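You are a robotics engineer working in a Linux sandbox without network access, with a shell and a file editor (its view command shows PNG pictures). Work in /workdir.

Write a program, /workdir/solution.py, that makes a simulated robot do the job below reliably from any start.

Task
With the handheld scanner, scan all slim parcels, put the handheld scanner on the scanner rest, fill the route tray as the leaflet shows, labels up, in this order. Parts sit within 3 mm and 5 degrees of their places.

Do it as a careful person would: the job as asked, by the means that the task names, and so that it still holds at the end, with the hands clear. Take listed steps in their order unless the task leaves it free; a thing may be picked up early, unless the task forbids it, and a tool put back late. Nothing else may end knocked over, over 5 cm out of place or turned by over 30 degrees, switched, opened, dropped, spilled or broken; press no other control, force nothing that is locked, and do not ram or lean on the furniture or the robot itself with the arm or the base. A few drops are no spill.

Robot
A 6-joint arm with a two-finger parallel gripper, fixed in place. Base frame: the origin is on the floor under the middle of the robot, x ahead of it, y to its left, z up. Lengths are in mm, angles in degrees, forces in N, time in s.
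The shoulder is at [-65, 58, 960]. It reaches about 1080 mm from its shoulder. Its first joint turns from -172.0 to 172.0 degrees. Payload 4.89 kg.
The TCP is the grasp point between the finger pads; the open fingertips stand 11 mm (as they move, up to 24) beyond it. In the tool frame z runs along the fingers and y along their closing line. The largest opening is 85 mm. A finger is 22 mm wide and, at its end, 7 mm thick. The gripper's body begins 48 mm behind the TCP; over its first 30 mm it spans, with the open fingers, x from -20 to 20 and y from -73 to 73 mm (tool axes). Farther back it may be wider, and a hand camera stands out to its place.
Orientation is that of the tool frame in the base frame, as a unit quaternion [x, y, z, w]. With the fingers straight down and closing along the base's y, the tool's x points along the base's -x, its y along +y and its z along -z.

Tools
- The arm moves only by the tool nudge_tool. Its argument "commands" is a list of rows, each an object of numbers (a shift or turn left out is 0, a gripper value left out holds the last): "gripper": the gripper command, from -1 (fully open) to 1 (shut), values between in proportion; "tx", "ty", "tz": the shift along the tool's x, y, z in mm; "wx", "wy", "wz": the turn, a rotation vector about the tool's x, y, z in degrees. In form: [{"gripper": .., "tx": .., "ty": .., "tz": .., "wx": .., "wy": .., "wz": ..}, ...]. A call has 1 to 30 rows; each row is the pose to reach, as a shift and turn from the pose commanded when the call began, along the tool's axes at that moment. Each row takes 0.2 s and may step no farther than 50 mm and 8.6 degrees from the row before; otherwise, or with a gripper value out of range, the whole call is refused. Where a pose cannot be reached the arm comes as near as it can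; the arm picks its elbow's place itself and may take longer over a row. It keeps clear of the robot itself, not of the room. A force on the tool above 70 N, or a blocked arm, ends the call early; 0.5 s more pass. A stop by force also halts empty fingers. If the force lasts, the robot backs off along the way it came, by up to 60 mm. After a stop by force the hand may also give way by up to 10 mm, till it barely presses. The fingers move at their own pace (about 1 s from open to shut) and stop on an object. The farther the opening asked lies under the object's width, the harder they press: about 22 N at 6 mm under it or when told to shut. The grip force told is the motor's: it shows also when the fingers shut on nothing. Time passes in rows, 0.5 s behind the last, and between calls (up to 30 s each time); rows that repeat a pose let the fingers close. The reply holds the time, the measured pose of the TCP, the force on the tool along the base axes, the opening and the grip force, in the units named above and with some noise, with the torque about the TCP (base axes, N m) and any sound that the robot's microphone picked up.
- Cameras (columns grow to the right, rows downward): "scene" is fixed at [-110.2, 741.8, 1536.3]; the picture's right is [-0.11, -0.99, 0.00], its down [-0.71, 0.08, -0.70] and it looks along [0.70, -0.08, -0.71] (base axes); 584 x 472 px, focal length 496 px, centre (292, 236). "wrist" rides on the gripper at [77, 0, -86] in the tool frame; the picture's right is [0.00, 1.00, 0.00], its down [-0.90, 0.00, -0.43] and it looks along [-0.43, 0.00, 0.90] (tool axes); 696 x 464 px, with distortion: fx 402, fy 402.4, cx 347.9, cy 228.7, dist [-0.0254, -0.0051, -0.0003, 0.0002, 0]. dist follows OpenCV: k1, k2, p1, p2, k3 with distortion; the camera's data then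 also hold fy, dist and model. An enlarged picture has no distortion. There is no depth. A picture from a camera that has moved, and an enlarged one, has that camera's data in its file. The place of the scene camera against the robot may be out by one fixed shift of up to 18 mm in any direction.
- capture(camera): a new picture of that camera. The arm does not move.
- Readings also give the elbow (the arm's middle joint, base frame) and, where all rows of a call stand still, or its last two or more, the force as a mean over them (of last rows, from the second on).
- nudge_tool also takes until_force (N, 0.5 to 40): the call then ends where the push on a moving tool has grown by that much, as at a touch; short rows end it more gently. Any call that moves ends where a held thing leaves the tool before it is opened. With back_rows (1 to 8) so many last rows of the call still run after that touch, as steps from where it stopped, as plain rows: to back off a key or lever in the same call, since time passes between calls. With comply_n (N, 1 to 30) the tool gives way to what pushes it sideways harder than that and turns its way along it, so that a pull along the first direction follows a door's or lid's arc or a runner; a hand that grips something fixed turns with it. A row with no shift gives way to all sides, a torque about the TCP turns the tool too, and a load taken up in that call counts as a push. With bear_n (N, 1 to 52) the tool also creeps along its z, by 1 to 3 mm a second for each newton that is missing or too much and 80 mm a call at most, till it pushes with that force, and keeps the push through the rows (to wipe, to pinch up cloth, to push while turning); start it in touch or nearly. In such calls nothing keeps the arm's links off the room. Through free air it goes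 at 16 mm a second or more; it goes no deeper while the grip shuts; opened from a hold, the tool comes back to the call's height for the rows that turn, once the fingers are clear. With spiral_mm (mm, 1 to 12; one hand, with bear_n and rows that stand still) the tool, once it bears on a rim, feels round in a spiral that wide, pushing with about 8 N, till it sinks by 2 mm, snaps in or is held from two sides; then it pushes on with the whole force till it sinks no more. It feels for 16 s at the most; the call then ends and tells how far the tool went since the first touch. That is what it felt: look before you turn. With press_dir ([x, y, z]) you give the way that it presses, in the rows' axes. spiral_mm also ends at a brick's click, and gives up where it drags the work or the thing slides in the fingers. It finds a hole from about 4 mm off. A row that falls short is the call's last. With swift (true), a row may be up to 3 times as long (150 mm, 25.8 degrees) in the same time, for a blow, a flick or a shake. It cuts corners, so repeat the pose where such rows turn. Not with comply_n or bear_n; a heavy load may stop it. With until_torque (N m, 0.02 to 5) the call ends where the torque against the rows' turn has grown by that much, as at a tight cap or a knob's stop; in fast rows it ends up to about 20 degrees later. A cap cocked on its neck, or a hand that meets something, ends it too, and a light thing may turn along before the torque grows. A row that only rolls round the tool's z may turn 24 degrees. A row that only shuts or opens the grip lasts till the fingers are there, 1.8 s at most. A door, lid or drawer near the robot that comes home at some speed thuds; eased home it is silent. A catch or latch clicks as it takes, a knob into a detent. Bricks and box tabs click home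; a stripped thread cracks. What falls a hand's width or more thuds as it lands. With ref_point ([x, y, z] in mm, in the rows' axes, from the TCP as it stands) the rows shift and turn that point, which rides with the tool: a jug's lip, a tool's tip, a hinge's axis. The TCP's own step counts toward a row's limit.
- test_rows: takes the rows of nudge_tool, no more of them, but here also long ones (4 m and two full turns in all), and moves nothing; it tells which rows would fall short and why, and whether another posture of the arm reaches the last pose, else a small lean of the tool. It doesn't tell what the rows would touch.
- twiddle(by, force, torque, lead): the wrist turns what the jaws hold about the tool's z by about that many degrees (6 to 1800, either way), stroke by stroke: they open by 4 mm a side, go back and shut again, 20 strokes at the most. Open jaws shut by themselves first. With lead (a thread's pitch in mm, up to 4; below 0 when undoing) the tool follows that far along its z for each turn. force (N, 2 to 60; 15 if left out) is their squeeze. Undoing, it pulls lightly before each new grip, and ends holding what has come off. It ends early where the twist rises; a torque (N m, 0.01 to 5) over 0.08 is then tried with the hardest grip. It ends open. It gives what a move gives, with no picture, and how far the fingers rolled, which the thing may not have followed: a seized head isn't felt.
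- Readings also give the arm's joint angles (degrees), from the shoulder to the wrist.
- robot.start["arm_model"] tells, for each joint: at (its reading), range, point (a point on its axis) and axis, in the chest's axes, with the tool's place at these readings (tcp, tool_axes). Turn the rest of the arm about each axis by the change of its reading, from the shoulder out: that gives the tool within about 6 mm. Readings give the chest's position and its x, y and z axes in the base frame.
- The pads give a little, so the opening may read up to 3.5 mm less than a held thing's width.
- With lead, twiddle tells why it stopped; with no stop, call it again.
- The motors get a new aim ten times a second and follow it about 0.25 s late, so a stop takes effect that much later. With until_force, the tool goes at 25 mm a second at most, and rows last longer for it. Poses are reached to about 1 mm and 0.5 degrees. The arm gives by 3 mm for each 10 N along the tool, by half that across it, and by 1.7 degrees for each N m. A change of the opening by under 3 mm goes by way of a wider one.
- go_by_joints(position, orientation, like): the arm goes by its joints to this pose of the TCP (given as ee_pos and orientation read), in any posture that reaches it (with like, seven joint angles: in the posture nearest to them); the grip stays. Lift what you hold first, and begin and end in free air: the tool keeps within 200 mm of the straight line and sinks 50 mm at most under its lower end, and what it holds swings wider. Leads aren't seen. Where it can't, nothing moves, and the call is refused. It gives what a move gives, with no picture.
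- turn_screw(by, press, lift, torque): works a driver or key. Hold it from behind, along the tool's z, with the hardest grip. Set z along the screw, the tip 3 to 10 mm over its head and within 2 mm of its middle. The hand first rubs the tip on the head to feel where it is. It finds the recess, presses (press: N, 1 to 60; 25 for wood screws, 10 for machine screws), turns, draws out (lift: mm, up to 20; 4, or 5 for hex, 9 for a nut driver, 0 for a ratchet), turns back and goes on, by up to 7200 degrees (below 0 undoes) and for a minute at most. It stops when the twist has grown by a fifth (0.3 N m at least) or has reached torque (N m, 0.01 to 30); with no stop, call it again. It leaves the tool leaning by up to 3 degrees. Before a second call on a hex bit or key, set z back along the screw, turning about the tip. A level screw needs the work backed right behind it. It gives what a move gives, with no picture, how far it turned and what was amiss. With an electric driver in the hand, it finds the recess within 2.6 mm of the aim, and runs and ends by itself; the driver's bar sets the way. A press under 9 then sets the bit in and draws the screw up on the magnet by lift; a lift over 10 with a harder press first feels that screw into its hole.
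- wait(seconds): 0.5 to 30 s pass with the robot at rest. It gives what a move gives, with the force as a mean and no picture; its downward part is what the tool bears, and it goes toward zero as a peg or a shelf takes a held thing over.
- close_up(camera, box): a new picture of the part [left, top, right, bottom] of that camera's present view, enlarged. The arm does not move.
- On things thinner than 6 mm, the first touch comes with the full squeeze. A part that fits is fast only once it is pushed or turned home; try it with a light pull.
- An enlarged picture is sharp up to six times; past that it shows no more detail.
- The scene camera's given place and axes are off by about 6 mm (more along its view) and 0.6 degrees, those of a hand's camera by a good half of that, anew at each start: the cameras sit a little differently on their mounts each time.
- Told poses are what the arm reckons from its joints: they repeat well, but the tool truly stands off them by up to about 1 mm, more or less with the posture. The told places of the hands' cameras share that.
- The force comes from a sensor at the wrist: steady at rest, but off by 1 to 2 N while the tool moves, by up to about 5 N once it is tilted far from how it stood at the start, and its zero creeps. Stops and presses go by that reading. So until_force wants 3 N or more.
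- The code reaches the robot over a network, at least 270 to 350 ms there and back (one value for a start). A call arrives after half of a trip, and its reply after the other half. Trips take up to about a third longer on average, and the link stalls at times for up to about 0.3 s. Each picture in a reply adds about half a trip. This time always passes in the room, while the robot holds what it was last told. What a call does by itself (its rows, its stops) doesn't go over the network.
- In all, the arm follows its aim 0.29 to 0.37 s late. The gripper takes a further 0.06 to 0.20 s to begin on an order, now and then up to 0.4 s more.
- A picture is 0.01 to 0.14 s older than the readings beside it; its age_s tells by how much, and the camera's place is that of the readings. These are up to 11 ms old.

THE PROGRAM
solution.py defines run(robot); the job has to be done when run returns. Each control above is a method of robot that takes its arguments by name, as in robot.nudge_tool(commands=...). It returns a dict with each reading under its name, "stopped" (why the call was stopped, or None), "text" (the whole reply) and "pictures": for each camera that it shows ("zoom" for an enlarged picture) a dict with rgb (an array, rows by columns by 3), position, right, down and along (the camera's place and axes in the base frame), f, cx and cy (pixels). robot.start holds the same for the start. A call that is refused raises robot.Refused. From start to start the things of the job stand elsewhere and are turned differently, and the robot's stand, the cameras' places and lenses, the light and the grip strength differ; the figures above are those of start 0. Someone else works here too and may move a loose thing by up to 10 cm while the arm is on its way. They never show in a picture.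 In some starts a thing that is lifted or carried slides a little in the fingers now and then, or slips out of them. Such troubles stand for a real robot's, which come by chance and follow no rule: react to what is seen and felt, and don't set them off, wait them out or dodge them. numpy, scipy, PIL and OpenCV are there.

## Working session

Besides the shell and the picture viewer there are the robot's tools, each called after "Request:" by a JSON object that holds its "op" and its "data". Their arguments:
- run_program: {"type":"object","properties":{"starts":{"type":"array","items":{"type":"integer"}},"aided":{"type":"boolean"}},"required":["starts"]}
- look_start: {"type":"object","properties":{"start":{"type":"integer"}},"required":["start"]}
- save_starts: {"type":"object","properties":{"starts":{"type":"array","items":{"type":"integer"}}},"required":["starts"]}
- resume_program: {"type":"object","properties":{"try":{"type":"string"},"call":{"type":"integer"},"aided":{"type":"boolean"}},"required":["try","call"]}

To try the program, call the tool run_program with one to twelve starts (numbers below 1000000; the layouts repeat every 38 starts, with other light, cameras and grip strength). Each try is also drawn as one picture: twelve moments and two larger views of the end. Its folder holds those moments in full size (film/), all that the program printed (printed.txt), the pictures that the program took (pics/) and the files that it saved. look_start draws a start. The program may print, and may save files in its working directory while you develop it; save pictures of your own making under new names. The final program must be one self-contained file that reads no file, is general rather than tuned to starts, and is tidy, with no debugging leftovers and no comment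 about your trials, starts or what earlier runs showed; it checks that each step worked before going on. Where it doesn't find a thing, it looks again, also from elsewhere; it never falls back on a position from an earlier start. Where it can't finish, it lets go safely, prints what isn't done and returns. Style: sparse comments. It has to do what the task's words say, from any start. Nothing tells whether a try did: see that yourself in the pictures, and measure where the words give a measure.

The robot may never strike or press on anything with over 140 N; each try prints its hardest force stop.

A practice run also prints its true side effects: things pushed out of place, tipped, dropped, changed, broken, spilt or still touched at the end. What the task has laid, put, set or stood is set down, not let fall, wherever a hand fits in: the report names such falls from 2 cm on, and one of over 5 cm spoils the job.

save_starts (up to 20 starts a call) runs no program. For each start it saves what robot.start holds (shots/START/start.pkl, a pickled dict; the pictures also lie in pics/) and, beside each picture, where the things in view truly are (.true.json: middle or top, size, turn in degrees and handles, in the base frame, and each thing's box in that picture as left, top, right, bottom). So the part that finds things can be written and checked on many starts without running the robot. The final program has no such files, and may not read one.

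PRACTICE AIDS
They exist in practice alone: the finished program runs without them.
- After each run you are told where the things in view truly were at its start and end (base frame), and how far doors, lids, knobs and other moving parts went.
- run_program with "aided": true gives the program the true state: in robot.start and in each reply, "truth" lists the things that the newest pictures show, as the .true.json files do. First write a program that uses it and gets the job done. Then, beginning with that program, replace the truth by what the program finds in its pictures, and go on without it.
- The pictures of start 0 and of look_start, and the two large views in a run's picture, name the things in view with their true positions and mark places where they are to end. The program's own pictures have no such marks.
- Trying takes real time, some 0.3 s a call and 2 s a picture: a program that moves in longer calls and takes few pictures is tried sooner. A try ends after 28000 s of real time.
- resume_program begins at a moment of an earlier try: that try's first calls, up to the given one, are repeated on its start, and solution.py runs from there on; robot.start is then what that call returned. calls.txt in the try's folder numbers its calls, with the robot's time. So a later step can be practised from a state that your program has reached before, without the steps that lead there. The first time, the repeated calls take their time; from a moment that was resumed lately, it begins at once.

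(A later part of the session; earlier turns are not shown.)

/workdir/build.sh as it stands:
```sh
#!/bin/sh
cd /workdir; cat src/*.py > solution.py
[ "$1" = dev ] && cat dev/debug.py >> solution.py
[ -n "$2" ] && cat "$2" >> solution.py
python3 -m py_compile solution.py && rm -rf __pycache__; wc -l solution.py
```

```bash
cd /workdir && cat src/25_things.py
```

```text
# ---------------------------------------------------------------- the things

class Thing:
    """Something that the program finds, with its last known pose."""
    free = UPRIGHT
    least = (0.45, 30)  # share (along each axis) and number of edge points that have to match
    spare, lift = 14.0, 50.0  # added opening of the fingers; height from which it is approached
    play, turns = (2.0, 2.0, 5.0), (0, 180)  # how far from its place it may sit, and which ways round
    descent, tries = [(5.0, 5.0)], [(0, 0)]  # (height, step) stages of lowering it; shifts to try where it catches
    leans = [*map(pitch, (0, 12, -12, 30, -30)), *map(roll, (15, -15, 30, -30))]  # tried where it does not seem level

    def __init__(self, name, size):
        self.name, self.size, self.pose = name, size, None

    @property
    def opening(self):
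        return min(self.size[1] + self.spare, FULL_OPENING)

    @property
    def flat(self):
        return self.size[2] < self.size[1] / 5

    @property
    def sideways(self):
        """With its top turned to the side, it cannot be measured from the hand that takes it."""
        return self.pose[2, 2] < 0.6

    def edges(self, eye):
        raise NotImplementedError

    def confirm(self, view, pose):
        """The pose if the picture shows this very thing there, or None."""
        return pose

    def shift_to(self, pose):
        self.pose = pose

    def track(self, view, starts=None, free=None, reaches=(6.0, 3.0, 1.5)):
        """Takes the pose from the best fit to a picture; tells whether the thing was seen."""
        starts, free = [self.pose] if starts is None else starts, free or self.free
        fits = [fit([view], start, self.edges, free, reaches) for start in starts]
        if self.adopt(view, [result for result in fits if result.share > 0.7]):
            return True
        poor = [result.pose for result in fits if 0.1 < result.share <= 0.7 and free == UPRIGHT]
        askew = [fit([view], pose @ lean, self.edges, FREE, WIDE) for pose, lean in product(poor, self.leans)]
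        return self.adopt(view, fits + [result._replace(score=result.score - 20) for result in askew if result.share > 0.75])

    def adopt(self, view, fits):
        for pose, share, count, _ in sorted(fits, key=lambda result: -result.score):
            pose = self.confirm(view, pose) if share > self.least[0] and count >= self.least[1] else None
            if pose is not None:
                self.shift_to(pose)
                return True
        return False

    def find(self, view, arounds, free=None):
        starts = [pose for around in arounds for _, pose in self.candidates(view, around, 220)]
        return self.track(view, starts + [self.pose] * (self.pose is not None), free, WIDE)

    def levels(self):
        """The heights at which its frame may lie: on the desk or a floor, on the tray's rim, on the parcels."""
        return [DESK + support + self.size[2] for support in (4, 36, 60)]

    def track_between_fingers(self, view):
        return self.sideways or self.track(view, free=FLAT)

    def track_in_hand(self, view, pose):
        slid = [raised(pose, -down) @ pitch(angle) for down, angle in product((0, 5, 10), (0, -6, 6, -12, 12))]
        return self.track(view, slid, GRIPPED)

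    def hover(self, grip):
        return self.pose @ frame(z=self.lift) @ grip

    def ways_in(self, place):
        """The poses in which it may be let go on a place, the best first."""
        return [place @ frame(yaw=turn) for turn in self.turns]

    def sits_at(self, place, leeway=1.0):
        misses = (untwist(between(place @ frame(yaw=turn), self.pose)) for turn in self.turns)
        return any(np.linalg.norm(miss[:3] / self.play) <= leeway and np.linalg.norm(miss[3:]) <= 2.5 for miss in misses)

    def hull(self, margin=2.0):
        x, y = np.divide(self.size[:2], 2) + margin
        return corners((-x, x), (-y, y), (margin / 2, -self.size[2]))


class Holder(Thing):
    """Tray or stand; what it holds goes along with it, hides some edges and adds its own."""
    free = FLAT
    least = (0.35, 50)
    fixtures = []

    def __init__(self, name, size):
        super().__init__(name, size)
        self.parts = {}

    def shift_to(self, pose):
        self.pose = pose
        for part, place in self.parts.items():
            part.pose = pose @ place

    def solids(self, without=None):
        return self.fixtures + [(place, part.size) for part, place in self.parts.items() if part is not without]

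    def with_parts(self, edges, eye):
        groups = [(None, edges)]
        for part, place in self.parts.items():
            own = part.edges(apply(np.linalg.inv(place), eye))
            turn = place[:3, :3].T
            groups.append((part, Edges(apply(place, own.points), own.normals @ turn, own.tangents @ turn, *own[3:])))
        kept = []
        for part, group in groups:
            rays = eye - group.points
            rays /= np.linalg.norm(rays, axis=1, keepdims=True)
            path = group.points[:, None] + rays[:, None] * np.arange(4, 90, 5)[:, None]
            clear = np.ones(len(rays), bool)
            for place, size in self.solids(part):
                clear &= box_distance(path, place, size).min(1) > 1.5
            kept.append(Edges(*(field[clear] for field in group)))
        return join(kept)


class Tray(Holder):
    fixtures = ([(frame(x, 0, TRAY_DEPTH), (4, 232, TRAY_DEPTH)) for x in (-144, 0, 144)]
                + [(frame(0, y, TRAY_DEPTH), (292, 4, TRAY_DEPTH)) for y in (-114, 114)]
                + [(frame(x + end, y, TRAY_DEPTH), (10, 12, TRAY_DEPTH)) for x, y in SLOTS for end in (-65, 65)])
    pattern = ([(0, 0, 330, 280, GREEN), (0, 0, 296, 236, BLUE), (*POCKET, 78, 12, BLUE)]
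               + [(*kind.cell, 70, 30, (130, 135, 145)) for kind in PARCELS.values()])

    def levels(self):
        return [TRAY_FLOOR]

    def confirm(self, view, pose):
        return frame(*pose[:2, 3], TRAY_FLOOR, yaw_of(pose))

    @staticmethod
    def labels():
        return join([outline(*kind.cell, 70.3, 30.4, PAPER, BLUE) for kind in PARCELS.values()])

    def edges(self, eye):
        return join([self.with_parts(self.labels(), eye),
                     outline(0, 0, *TRAY[:2], BLUE, GREEN, TRAY_DEPTH - 0.5, -6, eye, 5)])

    @staticmethod
    def facing(views, pose):
        """The pose, turned so that the pocket lies at its back."""
        def pocket_seen(turn):
            mouth = pose @ frame(yaw=turn) @ frame(POCKET[0], POCKET[1] + 2, TRAY_DEPTH)
            strips = [view.flat(mouth, 35, 2, 1.0) for view in views]
            return np.mean([(blueness(rgb)[..., 0] > 0.25) * seen + 0.5 * ~seen for rgb, seen in strips])

        return pose @ frame(yaw=max((0, 180), key=pocket_seen))

    def candidates(self, view, around, radius, turns=range(-45, 46, 5)):
        """Matches it at the height at which its contents make the plainest pattern."""
        loads = [(x + place[0, 3], place[1, 3], *rest) for part, place in self.parts.items() if isinstance(part, Parcel)
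                 for x, _, *rest in part.pattern]
        height = 9 + 1.7 * len(loads)
        matches = search(view, raised(around, height), radius, turns, self.pattern + loads, 6)
        return [(score, raised(pose, -height)) for score, pose in matches]


class Stand(Holder):
    fixtures = ([(frame(90, -17, 52), (76, 100, 52))]  # the rest, and the rack's pegs with room for closing fingers
                + [(frame(x + end, y, PEG[2]), np.add(PEG, (0, 17, 0))) for x, y in DIVIDER_RACK for end in (-51.5, 51.5)])
    pattern = [(0, 0, 310, 250, GREEN), (0, 0, 270, 210, WOOD), (100, -17, 90, 180, (130, 122, 85))]

    def levels(self):
        return [BOARD_TOP]

    def edges(self, eye):
        return self.with_parts(outline(0, 0, *BOARD[:2], (1, 0, 0), (0, 0.8, 0.2), 0, -8, eye), eye)

    def candidates(self, view, around, radius):
        return search(view, around, radius, range(-45, 46, 5), self.pattern, 5, woodiness)


class Scanner(Thing):
    least, turns = (0.62, 30), (0,)
    pattern = [(0, 0, 156, 76, BLACK), (2.6, 0, 103, 60, SCREEN), (36, 0, 8, 54, (160, 190, 235)),
               (-59, 0, 11, 24, YELLOW)]

    def edges(self, eye):
        return join([outline(2.6, 0, 102.6, 59.4, SCREEN, BLACK), outline(-59, 0, 11.3, 24, YELLOW, BLACK, 1.5)])

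    def candidates(self, view, around, radius):
        matches = search(view, around, radius, range(-180, 180, 8), self.pattern, 4, blueness)
        return matches + [(score, pose @ frame(5.2, yaw=180)) for score, pose in matches[:2]]

    def confirm(self, view, pose):
        """Checks the screen and, if the tail is in sight, that the yellow key lies there."""
        key, seen = view.flat(pose @ frame(-59, 0, 1.5), 3, 9, 1.0)
        if np.mean(seen & (key[..., 1] - key[..., 2] < 25)) > 0.6:
            return None
        screen, seen = view.flat(pose, 44, 26, 2.0)
        alike = likeness(view, pose, self.pattern, tone) > 0.6 and likeness(view, pose, self.pattern, blueness) > 0.3
        return pose if alike and seen.any() and np.median(blueness(screen[seen])) > 0.25 else None

    def shown_code(self, view):
        band, _ = view.flat(self.pose @ frame(-3, 14, 0, -90), 14.5, 7, 0.225)
        return read_code(band[::-1], PARCELS)


class Sheet(Thing):
    """A thin part that stands on its edge, unless it has fallen."""
    least = (0.4, 8)
    lift, leans = 45.0, []
    tries = [*product((0, 1.2, -1.2), (0, -0.9, 0.9)), (2.4, 0), (-2.4, 0)]

    @property
    def spare(self):
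        return 28.0 if self.sideways else 11.0

    def edges(self, eye):
        """On edge, the ends and the far side of its top; it is too thin for its width to tell its distance."""
        if self.flat:
            return self.silhouette(eye)
        return outline(0, 0, *self.size[:2], self.contrast, (0, 0, 0), eye=eye + (0, np.copysign(5, eye[1]), 0))

    def confirm(self, view, pose):
        """Checks that its top stands out from what is seen behind it."""
        side = np.sign(between(pose, view.pose)[1, 3]) or 1
        rgb, seen = view.flat(pose @ frame(y=-side * max(3, self.size[1] / 2)), self.size[0] / 2 - 3, 3, 1.0)
        contrast = side * (self.feature(rgb[-1]) - self.feature(rgb[0]))[seen[0] & seen[-1]]
        return None if contrast.size and np.median(contrast) < 0.1 else pose

    def track_between_fingers(self, view):
        """From so near, its ends may be out of sight."""
        return self.sideways or self.track(view, free=[1, 5])

    def track_in_hand(self, view, pose):
        """Seen edge-on it shows only its sideways place; the opening tells that it is held."""
        if not self.track(view, [pose], [1], (2.0, 1.5)):
            self.pose = pose
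        return True

    def silhouette(self, eye):
        return silhouette(self.size, eye, self.colour, BLUE)

    def turned(self, pose, turn):
        """A pose turned about the sheet's middle."""
        return pose @ frame(z=-self.size[2] / 2) @ turn @ frame(z=self.size[2] / 2)

    def off_colour(self, views, pose):
        """How far the hue that the pictures show within its outline is from its own."""
        spread = np.linspace(-0.42, 0.42, 9)
        inside = apply(pose, corners(spread * self.size[0], (0,), (spread - 0.5) * self.size[2]))[None]
        rgb = np.concatenate([colours[seen] for colours, seen in (view.sample(inside) for view in views)])
        return np.percentile((tone(rgb) - tone(self.colour)).std(-1), 30) if len(rgb) else np.inf

    def find_in_two(self, views, around):
        """Finds it however it lies, by its outline in two pictures."""
        fits = [fit(views, start, self.silhouette, FREE, WIDE) for start in [self.pose, *self.guesses(views, around)]]
        for pose, share, count, score in sorted(fits, key=lambda result: -result.score):
            if share > 0.4 and score >= max(40, 0.5 * count) and self.off_colour(views, pose) < self.hue_spread:
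                self.orient(views, pose)
                return True
        return False


class Divider(Sheet):
    colour, hue_spread, contrast, feature = PAPER, 0.2, (0.3, 0.3, 0.9), staticmethod(whiteness)
    lift, play = 60.0, (3.5, 3.0, 3.0)
    descent = [(TRAY_DEPTH + 4, 4.0), (TRAY_DEPTH - 10, 1.0)]
    rests = [(21, 21, 0), (23, 57, 0), (57, 23, 0), (8, 8, 90), (8, 42, 90), (42, 8, 90), (38, 38, 90)]  # heights of its ends, lean

    def guesses(self, views, around):
        """The ways in which it may rest wherever the first picture shows a white strip."""
        eye, (length, _, height) = views[0].pose[:3, 3], self.size
        pattern = [(0, 0, length + 20, 27, BLUE), (0, 0, length, 12, PAPER)]
        strips = [pose for score, pose in search(views[0], around, 160, range(-90, 90, 4), pattern, 2.5, whiteness) if score > 0.45]
        for strip, (*heights, lean) in product(strips, self.rests):
            rays = apply(strip, [(-length / 2, 0, 0), (length / 2, 0, 0)]) - eye
            ends = eye + rays * ((DESK + np.array(heights) - eye[2]) / rays[:, 2])[:, None]
            x, y, z = ends[1] - ends[0]
            yaw, slope = np.degrees([np.arctan2(y, x), np.arctan2(z, np.hypot(x, y))])
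            yield frame(*ends.mean(0), yaw) @ pitch(-slope) @ roll(lean + 90 * self.flat) @ frame(z=height / 2)

    def orient(self, views, pose):
        """Its frame goes to whichever face is up."""
        self.pose = pose
        if abs(pose[2, 1]) > abs(pose[2, 2]):
            self.reframe()
        if self.pose[2, 2] < 0:
            self.pose = self.turned(self.pose, pitch(180))

    def reframe(self):
        length, width, height = self.size
        self.pose = self.pose @ frame(z=-height / 2) @ roll(90) @ frame(z=width / 2)
        self.size = (length, height, width)
        self.free = FREE if self.flat else UPRIGHT

    def tip_up(self, pivot, angle):
        """Lying flat on a pivot, it takes the pose that it will have once its front edge is raised."""
        lying = between(pivot, self.pose)
        self.pose = pivot @ roll(-angle) @ frame(*lying[:2, 3], self.size[2], (yaw_of(lying) + 90) % 180 - 90)
        self.reframe()


class Card(Sheet):
    colour, hue_spread, contrast, feature = ORANGE, 0.4, (0.75, -0.6, -0.2), staticmethod(orangeness)
    play, turns = (3.5, 6.5, 4.0), (0,)
    descent = [(POCKET_DEPTH + 4, 4.0), (POCKET_DEPTH - 8, 1.0)]
    pattern = [(0, 0, 66, 70, ORANGE), (0, 19.5, 57, 16, (190, 140, 120)), (0, -16, 42, 25, (140, 140, 145))]

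    def ways_in(self, place):
        """Where the pocket is too far for an upright hand, the card goes in leaning and then slides home."""
        above_mouth = self.size[2] - POCKET_DEPTH + 4
        return [place @ frame(z=-above_mouth) @ roll(lean) @ frame(z=above_mouth) for lean in range(13)]

    def guesses(self, views, around):
        """The poses that best cover the largest orange patch of each picture."""
        patches = []
        for view in views:
            orange = cv2.morphologyEx(np.uint8(orangeness(view.rgb)[..., 0] > 0.32) & view.clear, cv2.MORPH_CLOSE, np.ones((9, 9)))
            contours, _ = cv2.findContours(orange, cv2.RETR_EXTERNAL, cv2.CHAIN_APPROX_SIMPLE)
            if not contours:
                return []
            patches.append(np.float32(cv2.convexHull(max(contours, key=cv2.contourArea))))
        middle = least_squares(lambda point: np.concatenate([view.project(point) - cv2.minAreaRect(patch)[0]
                                                             for view, patch in zip(views, patches)]), around[:3, 3]).x

        def misfit(pose):
            shapes = [cv2.convexHull(np.float32(view.project(apply(pose, self.hull(0))))) for view in views]
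            return sum(cv2.contourArea(shape) - 2 * cv2.intersectConvexConvex(shape, patch)[0] for shape, patch in zip(shapes, patches))

        poses = [frame(*middle, yaw) @ roll(lean) @ pitch(turn) @ frame(z=self.size[2] / 2)
                 for yaw, lean, turn in product(range(0, 180, 10), range(-90, 90, 15), range(0, 90, 15))]
        return [self.turned(pose, pitch(turn)) for pose in sorted(poses, key=misfit)[:20] for turn in (0, 90)]

    def orient(self, views, pose):
        """Goes by its print, and keeps it facing as it did."""
        pose = pose if pose[:3, 1] @ self.pose[:3, 1] > 0 else pose @ frame(yaw=180)
        face = frame(z=-self.size[2] / 2) @ roll(90)
        self.pose = max((self.turned(pose, pitch(turn)) for turn in (0, 90, 180, 270)),
                        key=lambda way: likeness(views[-1], way @ face, self.pattern, tone))


class Parcel(Thing):
    least, lift, turns = (0.55, 30), 72.0, (0,)
    print_marks = [(0, 11, 38, 9, (110, 112, 120)), (-14, -2.5, 17, 9, (95, 97, 105)), (21, -16, 18, 8, (115, 117, 125))]

    def __init__(self, code):
        self.code, self.kind = code, PARCELS[code]
        super().__init__(f"parcel {code}", self.kind.size)
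        body, tape, reach = self.kind.body, self.kind.tape, self.size[0] / 2 - 3
        lines = []
        for side in (-1, 1):
            lines.append(line((side * 33, -11, 0), (side * 33, 11, 0), (side, 0, 0), PAPER, tape, 1.5, True))
            for end in (-1, 1):
                lines += [line((end * 36, side * 13, 0), (end * reach, side * 13, 0), (0, side, 0), tape, body, 2, True),
                          line((end * 33, side * 15, 0), (end * 33, side * 22, 0), (end, 0, 0), PAPER, body, 1.5)]
        self.lines = join(lines)
        length, width, _ = self.size
        self.pattern = [(0, 0, length - 2, width - 1, body), (0, 0, length, 26, tape),
                        (0, 0, 66, 49, PAPER), (0, 0, 56, 40, (150, 154, 165))]

    def edges(self, eye):
        """On a white box the label's sides hardly show, so the box's own outline stands in for them."""
        if min(self.kind.body) > 120:
            return join([self.lines, outline(0, 0, self.size[0] - 0.7, self.size[1] - 0.7, PAPER, BLACK, eye=eye)])
        return join([self.lines] + [line((-30, side * 24.5, 0), (30, side * 24.5, 0), (0, side, 0), PAPER, self.kind.body)
                                    for side in (-1, 1)])

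    def ways_in(self, place):
        """Where the grip does not let it in with its print upright, it goes in end for end and is turned afterwards."""
        return [place, place @ frame(yaw=180)]

    def candidates(self, view, around, radius):
        return search(view, around, radius, range(-88, 89, 8), self.pattern, 4)

    def confirm(self, view, pose):
        """Checks the colours and turns the frame so that the label's print stands upright."""
        rgb, seen = view.flat(pose, 56, 23, 1.0)
        x, y = np.meshgrid(np.abs(np.arange(-56, 57)), np.abs(np.arange(-23, 24)))
        areas = [seen & area for area in (x < 31, (x > 37) & (y > 15), (x > 37) & (y < 11))]
        if min(area.sum() for area in areas) < 40:
            return None
        paper = np.percentile(rgb[areas[0]], 85, axis=0)
        colours = tone(np.array([np.median(rgb[areas[1]], 0), np.percentile(rgb[areas[2]], 25, 0)]) * PAPER / paper)

        def misfit(code):
            difference = colours - tone(np.array([PARCELS[code].body, PARCELS[code].tape]))
            return difference[0].var() + 0.05 * difference[0].mean() ** 2 + min(0.3 * difference[1].var(), 0.015)

        if min(PARCELS, key=misfit) != self.code or misfit(self.code) > 0.03:
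            return None
        marks = paint([(0, 0, 112, 46, PAPER)] + self.print_marks, 1.0)[..., 1]
        green = rgb[..., 1][areas[0]]
        upright = (marks - marks[::-1, ::-1])[areas[0]] @ (green - green.mean()) >= 0
        return pose if upright else pose @ frame(yaw=180)
```

```bash
cd /workdir && cat src/30_arm.py
```

```text
# ---------------------------------------------------------------- the arm

DOWN = pitch(180)
ARM_ROOT = np.array([60.0, 0.0, 960.0])


def posture(tool):
    """The arm's stretch and the angles of its first and last joint for a pose of the tool."""
    wrist = tool[:3, 3] - 242 * tool[:3, 2] - ARM_ROOT
    first = np.arctan2(wrist[1], wrist[0]) - np.arcsin(min(1.0, 134 / np.hypot(*wrist[:2])))
    ahead = np.array([np.cos(first), np.sin(first), 0])
    link = np.cross(tool[:3, 2], (-ahead[1], ahead[0], 0))
    link /= np.linalg.norm(link)
    end = wrist - 100 * link
    last = np.arctan2(tool[:3, 1] @ link, -tool[:3, 0] @ link)
    return np.hypot(end @ ahead, end[2]), np.degrees(first), np.degrees(last)


def reachable(tool):
    stretch, _, last = posture(tool)
    return stretch <= 813 and abs(last) <= 171


def drawn_in(tool):
    """The pose, brought towards the robot until it lies well within reach."""
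    outward = tool[:2, 3] - ARM_ROOT[:2]
    for _ in range(100):
        if posture(tool)[0] <= 800:
            break
        tool = frame(*(-5 * outward / np.linalg.norm(outward))) @ tool
    return tool


def swing(start, goal):
    """Waypoints between two poses that turn the last joint within its range."""
    yaws = []
    for pose in (start, goal):
        _, first, last = posture(pose)
        yaws.append(yaw_of(pose) + 360 * round((first - last - yaw_of(pose)) / 360))
    leans = [frame(yaw=-yaw) @ frame(*-pose[:3, 3]) @ pose for yaw, pose in zip(yaws, (start, goal))]
    count = 2 + int(abs(yaws[1] - yaws[0]) / 30)
    return [drawn_in(frame(*(start[:3, 3] + (goal[:3, 3] - start[:3, 3]) * share), yaws[0] + (yaws[1] - yaws[0]) * share)
                     @ blend(*leans, share)) for share in np.linspace(0, 1, count + 1)]


def hand_points(opening):
    """Points on the outside of fingers, gripper body and camera, in the tool frame."""
    half, tip = opening / 2, fingertip(opening)
    profile = np.array([(11, half + 7, tip), (11, half + 8, tip - 12), (8, half + 14, tip - 20), (8, half + 23, tip - 37),
                        (14, half + 33, tip - 49), (20, max(64, half + 33), -66)])
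    flank = np.concatenate([np.linspace(a, b, 5) for a, b in zip(profile, profile[1:])])
    return np.concatenate([flank * (x, y, 1) for x in np.linspace(-1, 1, 5) for y in (-1, 1)]
                          + [corners((-60, -40), (-30, -15, 0, 15, 30), (-60,)),
                             corners((62, 95), (-25, 0, 25), (-75,)), corners((-20, 20), (-15, 0, 15), (-48,))])


class Arm:
    def __init__(self, robot):
        self.robot = robot
        self.mount = np.eye(4)
        self.take(robot.start)
        self.aim = self.pose
        self.tool_from_camera = between(View(robot.start["pictures"]["wrist"]).told, self.pose)

    def take(self, reply):
        self.pose = np.eye(4)
        self.pose[:3, :3] = Rotation.from_quat(reply["orientation"]).as_matrix()
        self.pose[:3, 3] = reply["ee_pos"]
        self.opening, self.stopped = reply["width"], reply["stopped"]

    def follow(self, goals, step, **options):
        """Goes through the poses; tells whether it came to the last without a stop."""
        poses, start = [], self.aim
        for goal in goals:
            turn = np.linalg.norm(untwist(between(start, goal))[3:])
            count = int(np.ceil(max(np.linalg.norm(goal[:3, 3] - start[:3, 3]) / step, turn / 7, 1e-3)))
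            poses += [blend(start, goal, (k + 1) / count) for k in range(count)]
            start = goal
        for first in range(0, len(poses), 20):
            part = poses[first:first + 20]
            rows = [dict(zip(("tx", "ty", "tz", "wx", "wy", "wz"), untwist(between(self.aim, pose)).tolist()))
                    for pose in part + [part[-1]]]
            self.take(self.robot.nudge_tool(commands=rows, **options))
            if self.stopped or not near(self.pose, part[-1], 15, 3):
                self.aim = self.pose
                return False
            self.aim = blend(part[-1], self.pose, 0.35)  # works off the servos' offset without chasing their scatter
        return True

    def move(self, *goals, step=30.0):
        if not self.follow(goals, step):
            raise Trouble(f"the arm stopped short ({self.stopped or 'out of reach'})")

    def settle(self, goal):
        for _ in range(3):
            if not near(self.pose, goal, 0.5, 0.25):
                self.move(goal, step=10)

    def feel(self, goal, step, force=4.0):
        """Goes towards a pose until it touches; tells how far it stayed from it."""
        self.follow([goal], step, until_force=force)
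        return np.linalg.norm(self.pose[:3, 3] - goal[:3, 3])

    def grip(self, opening):
        command = float(np.clip(1 - 2 * opening / FULL_OPENING, -1, 1))
        self.take(self.robot.nudge_tool(commands=[{"gripper": command}]))
        if self.stopped:
            self.aim = self.pose

    def view(self):
        view = View(self.robot.capture(camera="wrist")["pictures"]["wrist"], self.mount)
        self.pose = view.told @ self.tool_from_camera
        view.hide_hand(self.pose, self.opening)
        return view
```

```bash
cd /workdir && cat src/40_job.py
```

```text
# ---------------------------------------------------------------- the job

Task = namedtuple("Task", "thing grips place")
CRUISE = DESK + 92
ATTEMPTS = 8
PARKING = frame(-118, 0, 0, 180) @ pitch(14.7) @ frame(-78, 0, SCANNER[2])  # nose on the floor, tail on the middle wall


class Place(namedtuple("Place", "holder local")):
    """A pose that goes along with a holder or, without one, is fixed."""

    @property
    def pose(self):
        return self.holder.pose @ self.local if self.holder else self.local


def make_grip(thing, depth, offset=0.0, tilt=0.0, side=0.0, askew=0.0):
    """The tool in a thing's frame: fingertips `depth` below the top and `offset` from the middle,
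    the hand tilted along the length or askew across it."""
    tip = frame(offset, 0, 11 * np.sin(np.radians(tilt)) - depth)
    return tip @ roll(askew) @ frame(yaw=side) @ DOWN @ pitch(tilt) @ frame(z=-fingertip(thing.size[1]))


def grips_for(thing, depths, offsets, tilts, askews=(0,)):
    """All these grips from both sides, the plainest first, but for those in which a finger would miss."""
    options = sorted(product(depths, offsets, tilts, (0, 180), askews), key=lambda o: (
        (depths[0] - o[0]) / 3 + abs(o[1]) / 10 + abs(o[2] - tilts[0]) / 12 + abs(o[4]) / 2.5))
    return [make_grip(thing, *o) for o in options if not o[4] or o[0] - thing.size[1] / 2 * np.tan(np.radians(abs(o[4]))) > 5]


class Job:
    def __init__(self, robot):
        self.robot, self.arm = robot, Arm(robot)
        self.tray, self.stand = Tray("route tray", TRAY), Stand("stand", BOARD)
        self.scanner = Scanner("scanner", SCANNER)
        self.dividers = [Divider(f"divider {n + 1}", DIVIDER) for n in range(len(SLOTS))]
        self.card = Card("route card", CARD)
        self.parcels = [Parcel(code) for code in PARCELS]
        self.stand.parts = {divider: frame(*spot, DIVIDER[2] + 0.7) for divider, spot in zip(self.dividers, DIVIDER_RACK)}
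        self.stand.parts[self.card] = frame(*CARD_RACK, CARD[2] + 0.7)
        self.load = self.held = self.origin = self.way = None
        self.scanned, self.vain = set(), []

    # -------- getting about

    def travel(self, goal, opening=None):
        """Goes high enough and by way of the tray's middle line, away from what stands at the back.
        The fingers take their opening up there, clear of everything."""
        arm, above, ends = self.arm, [], []
        if near(arm.pose, goal, 30, 10) and (opening is None or abs(opening - arm.opening) < 3):
            return arm.move(goal)
        hanging = hand_points(min(arm.opening, opening or FULL_OPENING))
        if self.load:
            hanging = np.vstack([hanging, apply(self.held, self.load.hull())])
        for pose in (arm.pose, goal):
            behind = max(0.0, between(self.tray.pose, pose)[1, 3])
            rise = max(0.0, CRUISE - apply(pose, hanging)[:, 2].min())
            above.append(raised(pose, rise))
            ends.append(frame(*(-behind * self.tray.pose[:2, 1])) @ above[-1])
        path = [drawn_in(above[0]), *swing(*ends), drawn_in(above[1])]
        if behind > 135:
            arm.move(*path[:-1])
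            if arm.feel(path[-1], 5.0, 6.0) > 3:
                arm.move(path[-2], step=10)
                raise Trouble("the way is blocked")
            path = path[-1:]
        arm.move(*path, *[goal] * int(rise < 4))
        if opening is not None:
            arm.grip(opening)
        if rise >= 4 and arm.feel(goal, 5.0, 8.0) > 3:
            self.check_stop()
            arm.move(path[-1], step=10)
            raise Trouble("the way down is blocked")

    def tool_for(self, pose):
        return pose @ np.linalg.inv(self.held)

    def view_over(self, spot, height=340.0):
        """A wide view of the desk round a point given in the tray's frame."""
        goal = self.tray.pose @ frame(spot[0], spot[1] - height / 4, height, 90) @ DOWN
        self.travel(drawn_in(goal))
        view = self.arm.view()
        if self.load:
            view.hide(apply(self.arm.pose @ self.held, self.load.hull()))
        return view

    # -------- finding

    def others(self, thing):
        return [other for other in (self.scanner, self.card, *self.dividers, *self.parcels) if other is not thing]

    def holder_of(self, thing):
        return next((holder for holder in (self.tray, self.stand) if thing in holder.parts), None)

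    def file(self, thing):
        """Notes in which holder a thing lies, if in any."""
        for holder in (self.tray, self.stand):
            holder.parts.pop(thing, None)
            if holder.pose is not None and np.all(np.abs(between(holder.pose, thing.pose)[:2, 3]) < (140, 128)):
                holder.parts[thing] = between(holder.pose, thing.pose)

    def spot_in(self, view, thing, spot):
        """Looks for a thing in a picture, round a point given in the tray's frame."""
        if isinstance(thing, Sheet):
            views = [view, self.view_over((spot[0], spot[1] - 70), 230)]
            for each, other in product(views, self.others(thing)):
                if isinstance(other, (type(thing), Parcel, Scanner)):
                    each.hide(apply(other.pose, other.hull()))
            found = thing.find_in_two(views, self.tray.pose @ frame(*spot, TRAY_DEPTH))
        else:
            found = thing.find(view, [self.tray.pose @ frame(*spot, level - TRAY_FLOOR) for level in thing.levels()])
        if found and not isinstance(thing, Holder):
            self.file(thing)
        return found

    def locate(self, thing, hint=None):
        """Looks for a thing where it was last seen or is to be expected, then all over the desk."""
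        holder = self.holder_of(thing)
        if holder:
            self.locate(holder)
            del holder.parts[thing]
        x, y = between(self.tray.pose, thing.pose)[:2, 3] if hint is None else hint
        spots = sorted(product(range(-450, 451, 150), (-80, 35)), key=lambda spot: np.hypot(spot[0] - x, spot[1] - y))
        for spot in [(x, min(y, 35))] + spots:
            view = self.view_over(spot)
            if self.spot_in(view, thing, spot):
                if isinstance(thing, Parcel):
                    self.update_parcels(view, spot, thing)
                return view
        raise Trouble(f"the {thing.name} was not found")

    def update_parcels(self, view, spot, found):
        for parcel in self.parcels:
            if parcel is not found and not self.holder_of(parcel) and (parcel.pose is None or not parcel.track(view)):
                self.spot_in(view, parcel, spot)

    def find_tray(self):
        for _ in range(3):
            scene = View(self.robot.capture(camera="scene")["pictures"]["scene"])
            for _, pose in self.tray.candidates(scene, frame(550, 350, TRAY_FLOOR), 600, range(0, 180, 6))[:3]:
                outward = pose[:2, 3] - ARM_ROOT[:2]
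                if not 350 < np.linalg.norm(outward) < 1000:
                    continue
                self.tray.pose = pose if outward @ pose[:2, 1] > 0 else pose @ frame(yaw=180)
                if self.tray.find(self.view_over((0, 0), 390), [self.tray.pose], FREE):
                    return
        raise Trouble("the route tray was not found")

    def calibrate_camera(self):
        """Finds the tray and, from four views of it, how the camera really sits on the hand."""
        for _ in range(3):
            self.find_tray()
            views, poses = [], []
            for turn, x, height in ((-140, -40, 190), (-50, 40, 110), (50, -40, 190), (140, 40, 110)):
                above = self.tray.pose @ frame(x, -20, height) @ DOWN
                self.travel(drawn_in(frame(*above[:3, 3], posture(above)[1] + turn) @ DOWN))
                views.append(self.arm.view())
                start = next((pose for _, pose in self.tray.candidates(views[-1], self.tray.pose, 30)), self.tray.pose)
                poses.append(fit(views[-1:], start, self.tray.edges, FREE, (10.0, 5.0, 3.0)).pose)
            mount, pose = calibrate(views, poses, self.tray.pose, self.tray.labels())
            checks = [fit([view], pose, self.tray.edges) for view in views]
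            if all(check.share > 0.6 and near(check.pose, pose, 1.5, 0.5) for check in checks):
                self.arm.mount, self.tray.pose = mount, self.tray.facing(views, pose)
                return
        raise Trouble("the hand camera could not be calibrated")

    def survey(self):
        self.calibrate_camera()
        for parcel in self.parcels:
            if parcel.pose is None:
                self.locate(parcel, (-330, 0))
        view = self.locate(self.stand, (350, -30))
        rest = (between(self.tray.pose, self.stand.pose) @ frame(*REST))[:2, 3]
        if not self.spot_in(view, self.scanner, rest):
            self.locate(self.scanner, rest)

    # -------- taking and setting down

    def solids(self, without):
        holders = (self.tray, self.stand)
        return ([(thing.pose, thing.size) for thing in self.others(without)]
                + [(raised(holder.pose, -1), holder.size) for holder in holders] + [(frame(z=DESK - 1), (9999, 9999, 99))]
                + [(holder.pose @ place, size) for holder in holders for place, size in holder.fixtures])

    def choose(self, thing, grips, place):
        """The first grip and way in that the arm reaches with the hand clear of the other things;
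        grips that have just come to nothing, or that would lay the hand low, go last."""
        def drawbacks(grip):
            tool = thing.pose @ grip
            return sum(near(tool, other, 8, 8) for other in self.vain) + (tool[2, 2] > -0.65)

        hand, solids = hand_points(thing.opening), self.solids(thing)
        for margin, way, grip in product((2.0, 0.0, -1.9), thing.ways_in(place.local), sorted(grips, key=drawbacks)):
            tools = [thing.pose @ grip, place.holder.pose @ way @ grip]
            tools += [raised(tool, thing.lift) for tool in tools] + [thing.hover(grip)]
            if all(map(reachable, tools)):
                points = np.vstack([apply(tool, hand) for tool in tools])
                if all(box_distance(points, *solid).min() > margin for solid in solids):
                    return grip, way
        raise Trouble("no grip is within reach")

    def look_at(self, thing):
        """Measures a thing near the hand, and the holder that it lies in."""
        view, holder = self.arm.view(), self.holder_of(thing)
        if holder:
            holder.track(view)
        if not thing.track(view):
            return False
        self.file(thing)
        return True

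    def approach(self, thing, grips, place):
        """Brings the open hand over a thing, ready for a grip that suits the place."""
        for _ in range(3):
            planned = thing.pose
            grip, self.way = self.choose(thing, grips, place)
            self.vain.append(planned @ grip)
            self.travel(thing.hover(grip), thing.opening)
            if not (thing.sideways or self.look_at(thing)):
                break
            if near(planned, thing.pose, 10, 5):
                return grip
        raise Trouble("it is not where it was seen")

    def take(self, thing, grip):
        arm, seen = self.arm, thing.pose
        goal, hover = seen @ grip, thing.hover(grip)
        arm.settle(hover)
        arrived = arm.feel(goal, 5.0, 5.0) <= 2.5
        if not (arrived and thing.track_between_fingers(arm.view()) and near(seen, thing.pose, 2.5, 3)):
            arm.move(hover)
            raise Trouble("the fingers did not get round it")
        along, _, up = between(arm.pose @ np.linalg.inv(grip), seen)[:3, 3]
        arm.grip(0)
        if arm.opening > thing.size[1] + 3:
            arm.grip(thing.opening)
            arm.move(hover)
            raise Trouble("the fingers caught something else")
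        self.vain.clear()
        source = self.holder_of(thing)
        self.origin = Place(source, source.parts.pop(thing)) if source else Place(None, seen)
        self.load, self.held = thing, np.linalg.inv(grip) @ frame(along, 0, up)
        arm.move(raised(arm.aim, 6), raised(goal, thing.lift), step=12)
        self.check_hold()

    def scoop_up(self, divider, place):
        """A divider that lies flat is laid on the rack's first pegs, where a finger gets under it and tips it up."""
        x, y = DIVIDER_RACK[0]
        pegs = Place(self.stand, frame(x, y - 2, PEG[2] + DIVIDER[1]))
        by_its_width = grips_for(divider, (9, 4, 2.5), (0, -20, 20, -40, 40, -55, 55), (0, 20))
        self.take(divider, self.approach(divider, by_its_width, pegs))
        self.deliver(pegs)
        if np.linalg.norm(between(pegs.pose, divider.pose)[:3, 3]) > 4:
            raise Trouble("it does not lie on the pegs")
        divider.tip_up(self.stand.pose @ frame(x, y + PEG[1] / 2, PEG[2]), 30)
        self.file(divider)
        self.take(divider, self.approach(divider, grips_for(divider, (12,), (0,), (0, 10, 20)), place))

    def holds(self):
        return self.arm.opening > max(1.2, self.load.size[1] - 6)

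    def check_hold(self):
        """Measures how the load sits in the fingers; returns the view of what lies round it."""
        arm, thing = self.arm, self.load
        view = arm.view()
        if not self.holds() or not thing.track_in_hand(view, arm.pose @ self.held):
            raise Trouble("it has slipped")
        self.held = between(arm.pose, thing.pose)
        view.hide(apply(thing.pose, thing.hull()))
        return view

    def carry_over(self, place):
        """Brings the load over a place, checking on both; a holder that the load hides is measured from higher up."""
        def hover():
            return raised(self.tool_for(place.pose), self.load.lift)

        unmoved = False
        for _ in range(4):
            expected = place.pose
            self.travel(hover())
            if not (place.holder.track(self.check_hold()) or unmoved):
                self.locate(place.holder)
                unmoved = near(expected, place.pose, 4, 2)
            elif near(self.arm.pose, hover(), 15, 5):
                return
        raise Trouble(f"the {place.holder.name} is not where it was seen")

    def lower(self, target):
        """Brings the load down to just over a pose without a touch; returns the pose that let it in."""
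        arm, thing = self.arm, self.load
        hover = raised(self.tool_for(target), thing.lift)
        arm.settle(hover)
        for shift in thing.tries:
            aim = target @ frame(*shift)
            if all(arm.feel(self.tool_for(aim @ frame(z=height)), step) <= 2.5 for height, step in thing.descent):
                return aim
            self.check_stop()
            arm.move(raised(arm.pose, 12), step=6)
        arm.move(hover, step=10)
        raise Trouble("it met something on the way down")

    def set_down(self, target):
        """Lowers the load until it rests, and lets go."""
        arm, thing = self.arm, self.load
        hover, below = raised(self.tool_for(target), thing.lift), self.tool_for(target @ frame(z=-30))
        if arm.feel(below, 2.0, 6.0) > 31.5:
            self.check_stop()
            arm.feel(below, 2.0, 10.0)
        arm.grip(thing.opening)
        self.load, thing.pose = None, target
        arm.move(raised(arm.aim, 20), hover, step=15)

    def check_stop(self):
        if "left the tool" in (self.arm.stopped or ""):
            raise Trouble("it has slipped out")

    def seat(self, place):
        """The pose of a place, turned the way round that was chosen for it."""
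        return place.pose @ frame(yaw=yaw_of(between(place.local, self.way)))

    def deliver(self, place):
        thing, way = self.load, Place(place.holder, self.way)
        self.carry_over(way)
        self.set_down(self.lower(way.pose))
        thing.pose = self.seat(place)
        self.file(thing)
        if not self.look_at(thing):
            raise Trouble("it is not seen in its place")

    def put_back(self):
        """Sets the load down where it was taken from, however it hangs in the fingers."""
        thing, origin = self.load, self.origin
        hover = raised(self.tool_for(origin.pose), thing.lift)
        self.travel(hover)
        self.arm.settle(hover)
        self.set_down(origin.pose)
        self.file(thing)

    def recover(self, thing):
        """After a hitch: goes on with a load that is seen in the fingers, or else looks for the thing anew."""
        arm = self.arm
        if self.load:
            arm.grip(0)
            if not self.holds():
                thing.pose, self.load = arm.pose @ self.held, None
                arm.grip(FULL_OPENING)
            elif isinstance(thing, Sheet) or not thing.track_in_hand(arm.view(), arm.pose @ self.held):
                self.put_back()
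            else:
                self.held = between(arm.pose, thing.pose)
                return
        self.locate(thing)

    def persist(self, thing, attempt, failure):
        """Repeats an attempt until it tells of success."""
        hitch = False
        for _ in range(ATTEMPTS):
            try:
                if hitch:
                    self.recover(thing)
                hitch = False
                if attempt():
                    return
            except Trouble as trouble:
                print(f"{thing.name}: {trouble}")
                hitch = True
        raise Failure(failure)

    def put(self, thing, grips, place):
        def attempt():
            if thing.flat:
                self.scoop_up(thing, place)
            if not self.load:
                grip = self.approach(thing, grips, place)
                if thing.sits_at(place.pose) or thing.sits_at(self.seat(place)):
                    return True
                self.take(thing, grip)
            self.deliver(place)
            return thing.sits_at(place.pose)

        self.persist(thing, attempt, f"the {thing.name} could not be put in its place")

    def arrange(self, tasks):
        for task in tasks:
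            self.put(*task)
        self.inspect(tasks)

    def inspect(self, tasks):
        """Looks from above whether the things of one holder are still in their places, and mends what is not."""
        for _ in range(2):
            view = self.locate(tasks[0].place.holder)
            amiss = [task for task in tasks if not (task.thing.track(view, free=FLAT) and task.thing.sits_at(task.place.pose, 2.0))]
            if not amiss:
                return
            for task in amiss:
                self.locate(task.thing)
                self.put(*task)

    def stand_clear(self):
        """Sets down whatever is held and raises the hand."""
        arm = self.arm
        if self.load and self.holds():
            with suppress(Trouble):
                self.put_back()
        if self.load and self.holds():
            arm.feel(raised(arm.pose, DESK - arm.pose[2, 3]), 5.0, 6.0)
            arm.grip(self.load.opening)
        arm.follow([drawn_in(raised(arm.pose, max(0.0, CRUISE + 150 - arm.pose[2, 3])))], 20.0)

    # -------- the steps

    def scanner_task(self, holder, local):
        grips = grips_for(self.scanner, (17, 12, 8), (-14, -30, -46), (0, 15, 30), (0, -8, 8, -16, 16))
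        return Task(self.scanner, grips, Place(holder, local))

    def aim_at(self, parcel):
        """Brings the beam down on a label, flat at first so that it reads no other; returns the code read."""
        label, along_row = parcel.pose[:3, 3], yaw_of(self.tray.pose) + 180
        for (slope, distance), turn in product(((52, 120), (47, 160), (43, 200), (41, 250)), (0, -30, -55, -75)):
            poses = [frame(*label, along_row + turn) @ pitch(angle) @ frame(-distance - SCANNER[0] / 2, 0, 9)
                     for angle in np.linspace(20, slope, 4)]
            if all(reachable(self.tool_for(pose)) for pose in poses):
                self.travel(self.tool_for(poses[0]))
                self.arm.move(*map(self.tool_for, poses[1:]), step=20)
                view = self.arm.view()
                self.scanner.track(view, [self.arm.pose @ self.held], GRIPPED)
                return self.scanner.shown_code(view)
        raise Trouble("its label is out of reach")

    def scan(self, parcel):
        """The side keys give one read for each grip. The scanner is regripped in the empty tray,
        where it lies nose down and its beam meets no label."""
        scanner, _, parking = task = self.scanner_task(self.tray, PARKING)
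        if self.load or not near(parking.pose, scanner.pose, 8, 5):
            self.put(*task)
        if parcel.code not in self.scanned:
            self.take(scanner, self.approach(scanner, [make_grip(scanner, 17, 18.5, 35, 180)], parking))
            self.scanned.add(self.aim_at(parcel))
            self.deliver(parking)
        if parcel.code not in self.scanned:
            self.locate(parcel)
        return parcel.code in self.scanned

    def scan_parcels(self):
        for parcel in self.parcels:
            self.persist(self.scanner, partial(self.scan, parcel), f"the {parcel.name} could not be scanned")

    def return_scanner(self):
        self.put(*self.scanner_task(self.stand, frame(*REST)))

    def insert_dividers(self):
        self.arrange([Task(divider, grips_for(divider, (15, 9), (0, -27, 27, -37, 37), (20, 35)),
                           Place(self.tray, frame(*slot, DIVIDER[2]))) for divider, slot in zip(self.dividers, SLOTS)])

    def insert_card(self):
        pocket = Place(self.tray, frame(*POCKET, TRAY_DEPTH - POCKET_DEPTH + CARD[2]))
        by_a_corner = grips_for(self.card, (22,), (-15, 15), (45,))
        self.put(self.card, grips_for(self.card, (38, 22), (0,), (20, 35)) + by_a_corner, pocket)

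    def place_parcels(self):
        tasks = []
        for parcel in self.parcels:
            depth = min(24, parcel.size[2] - TRAY_DEPTH - 4)
            grips = grips_for(parcel, (depth, depth - 3, depth - 6), (0, -12, 12, -24, 24), (0, 12, 24, 35), (0, -4, 4, -8, 8, -12, 12))
            tasks.append(Task(parcel, grips, Place(self.tray, frame(*parcel.kind.cell, parcel.size[2]))))
        self.arrange(tasks)

    def check_scanner(self):
        self.inspect([self.scanner_task(self.stand, frame(*REST))])


def run(robot):
    job = Job(robot)
    steps = [("find the things", job.survey), ("scan the parcels", job.scan_parcels),
             ("put the scanner on its rest", job.return_scanner), ("insert the dividers", job.insert_dividers),
             ("insert the route card", job.insert_card), ("put the parcels in the tray", job.place_parcels),
             ("check that the scanner is still on its rest", job.check_scanner)]
    for number, (_, step) in enumerate(steps):
        try:
            step()
        except (Trouble, Failure, robot.Refused) as trouble:
            print(f"Stopped: {trouble}. Not done: " + "; ".join(name for name, _ in steps[number:]) + ".")
            break
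    job.stand_clear()
```

```bash
cd /workdir && ./build.sh && tail -5 solution.py
```

```text
1382 solution.py
            step()
        except (Trouble, Failure, robot.Refused) as trouble:
            print(f"Stopped: {trouble}. Not done: " + "; ".join(name for name, _ in steps[number:]) + ".")
            break
    job.stand_clear()
```

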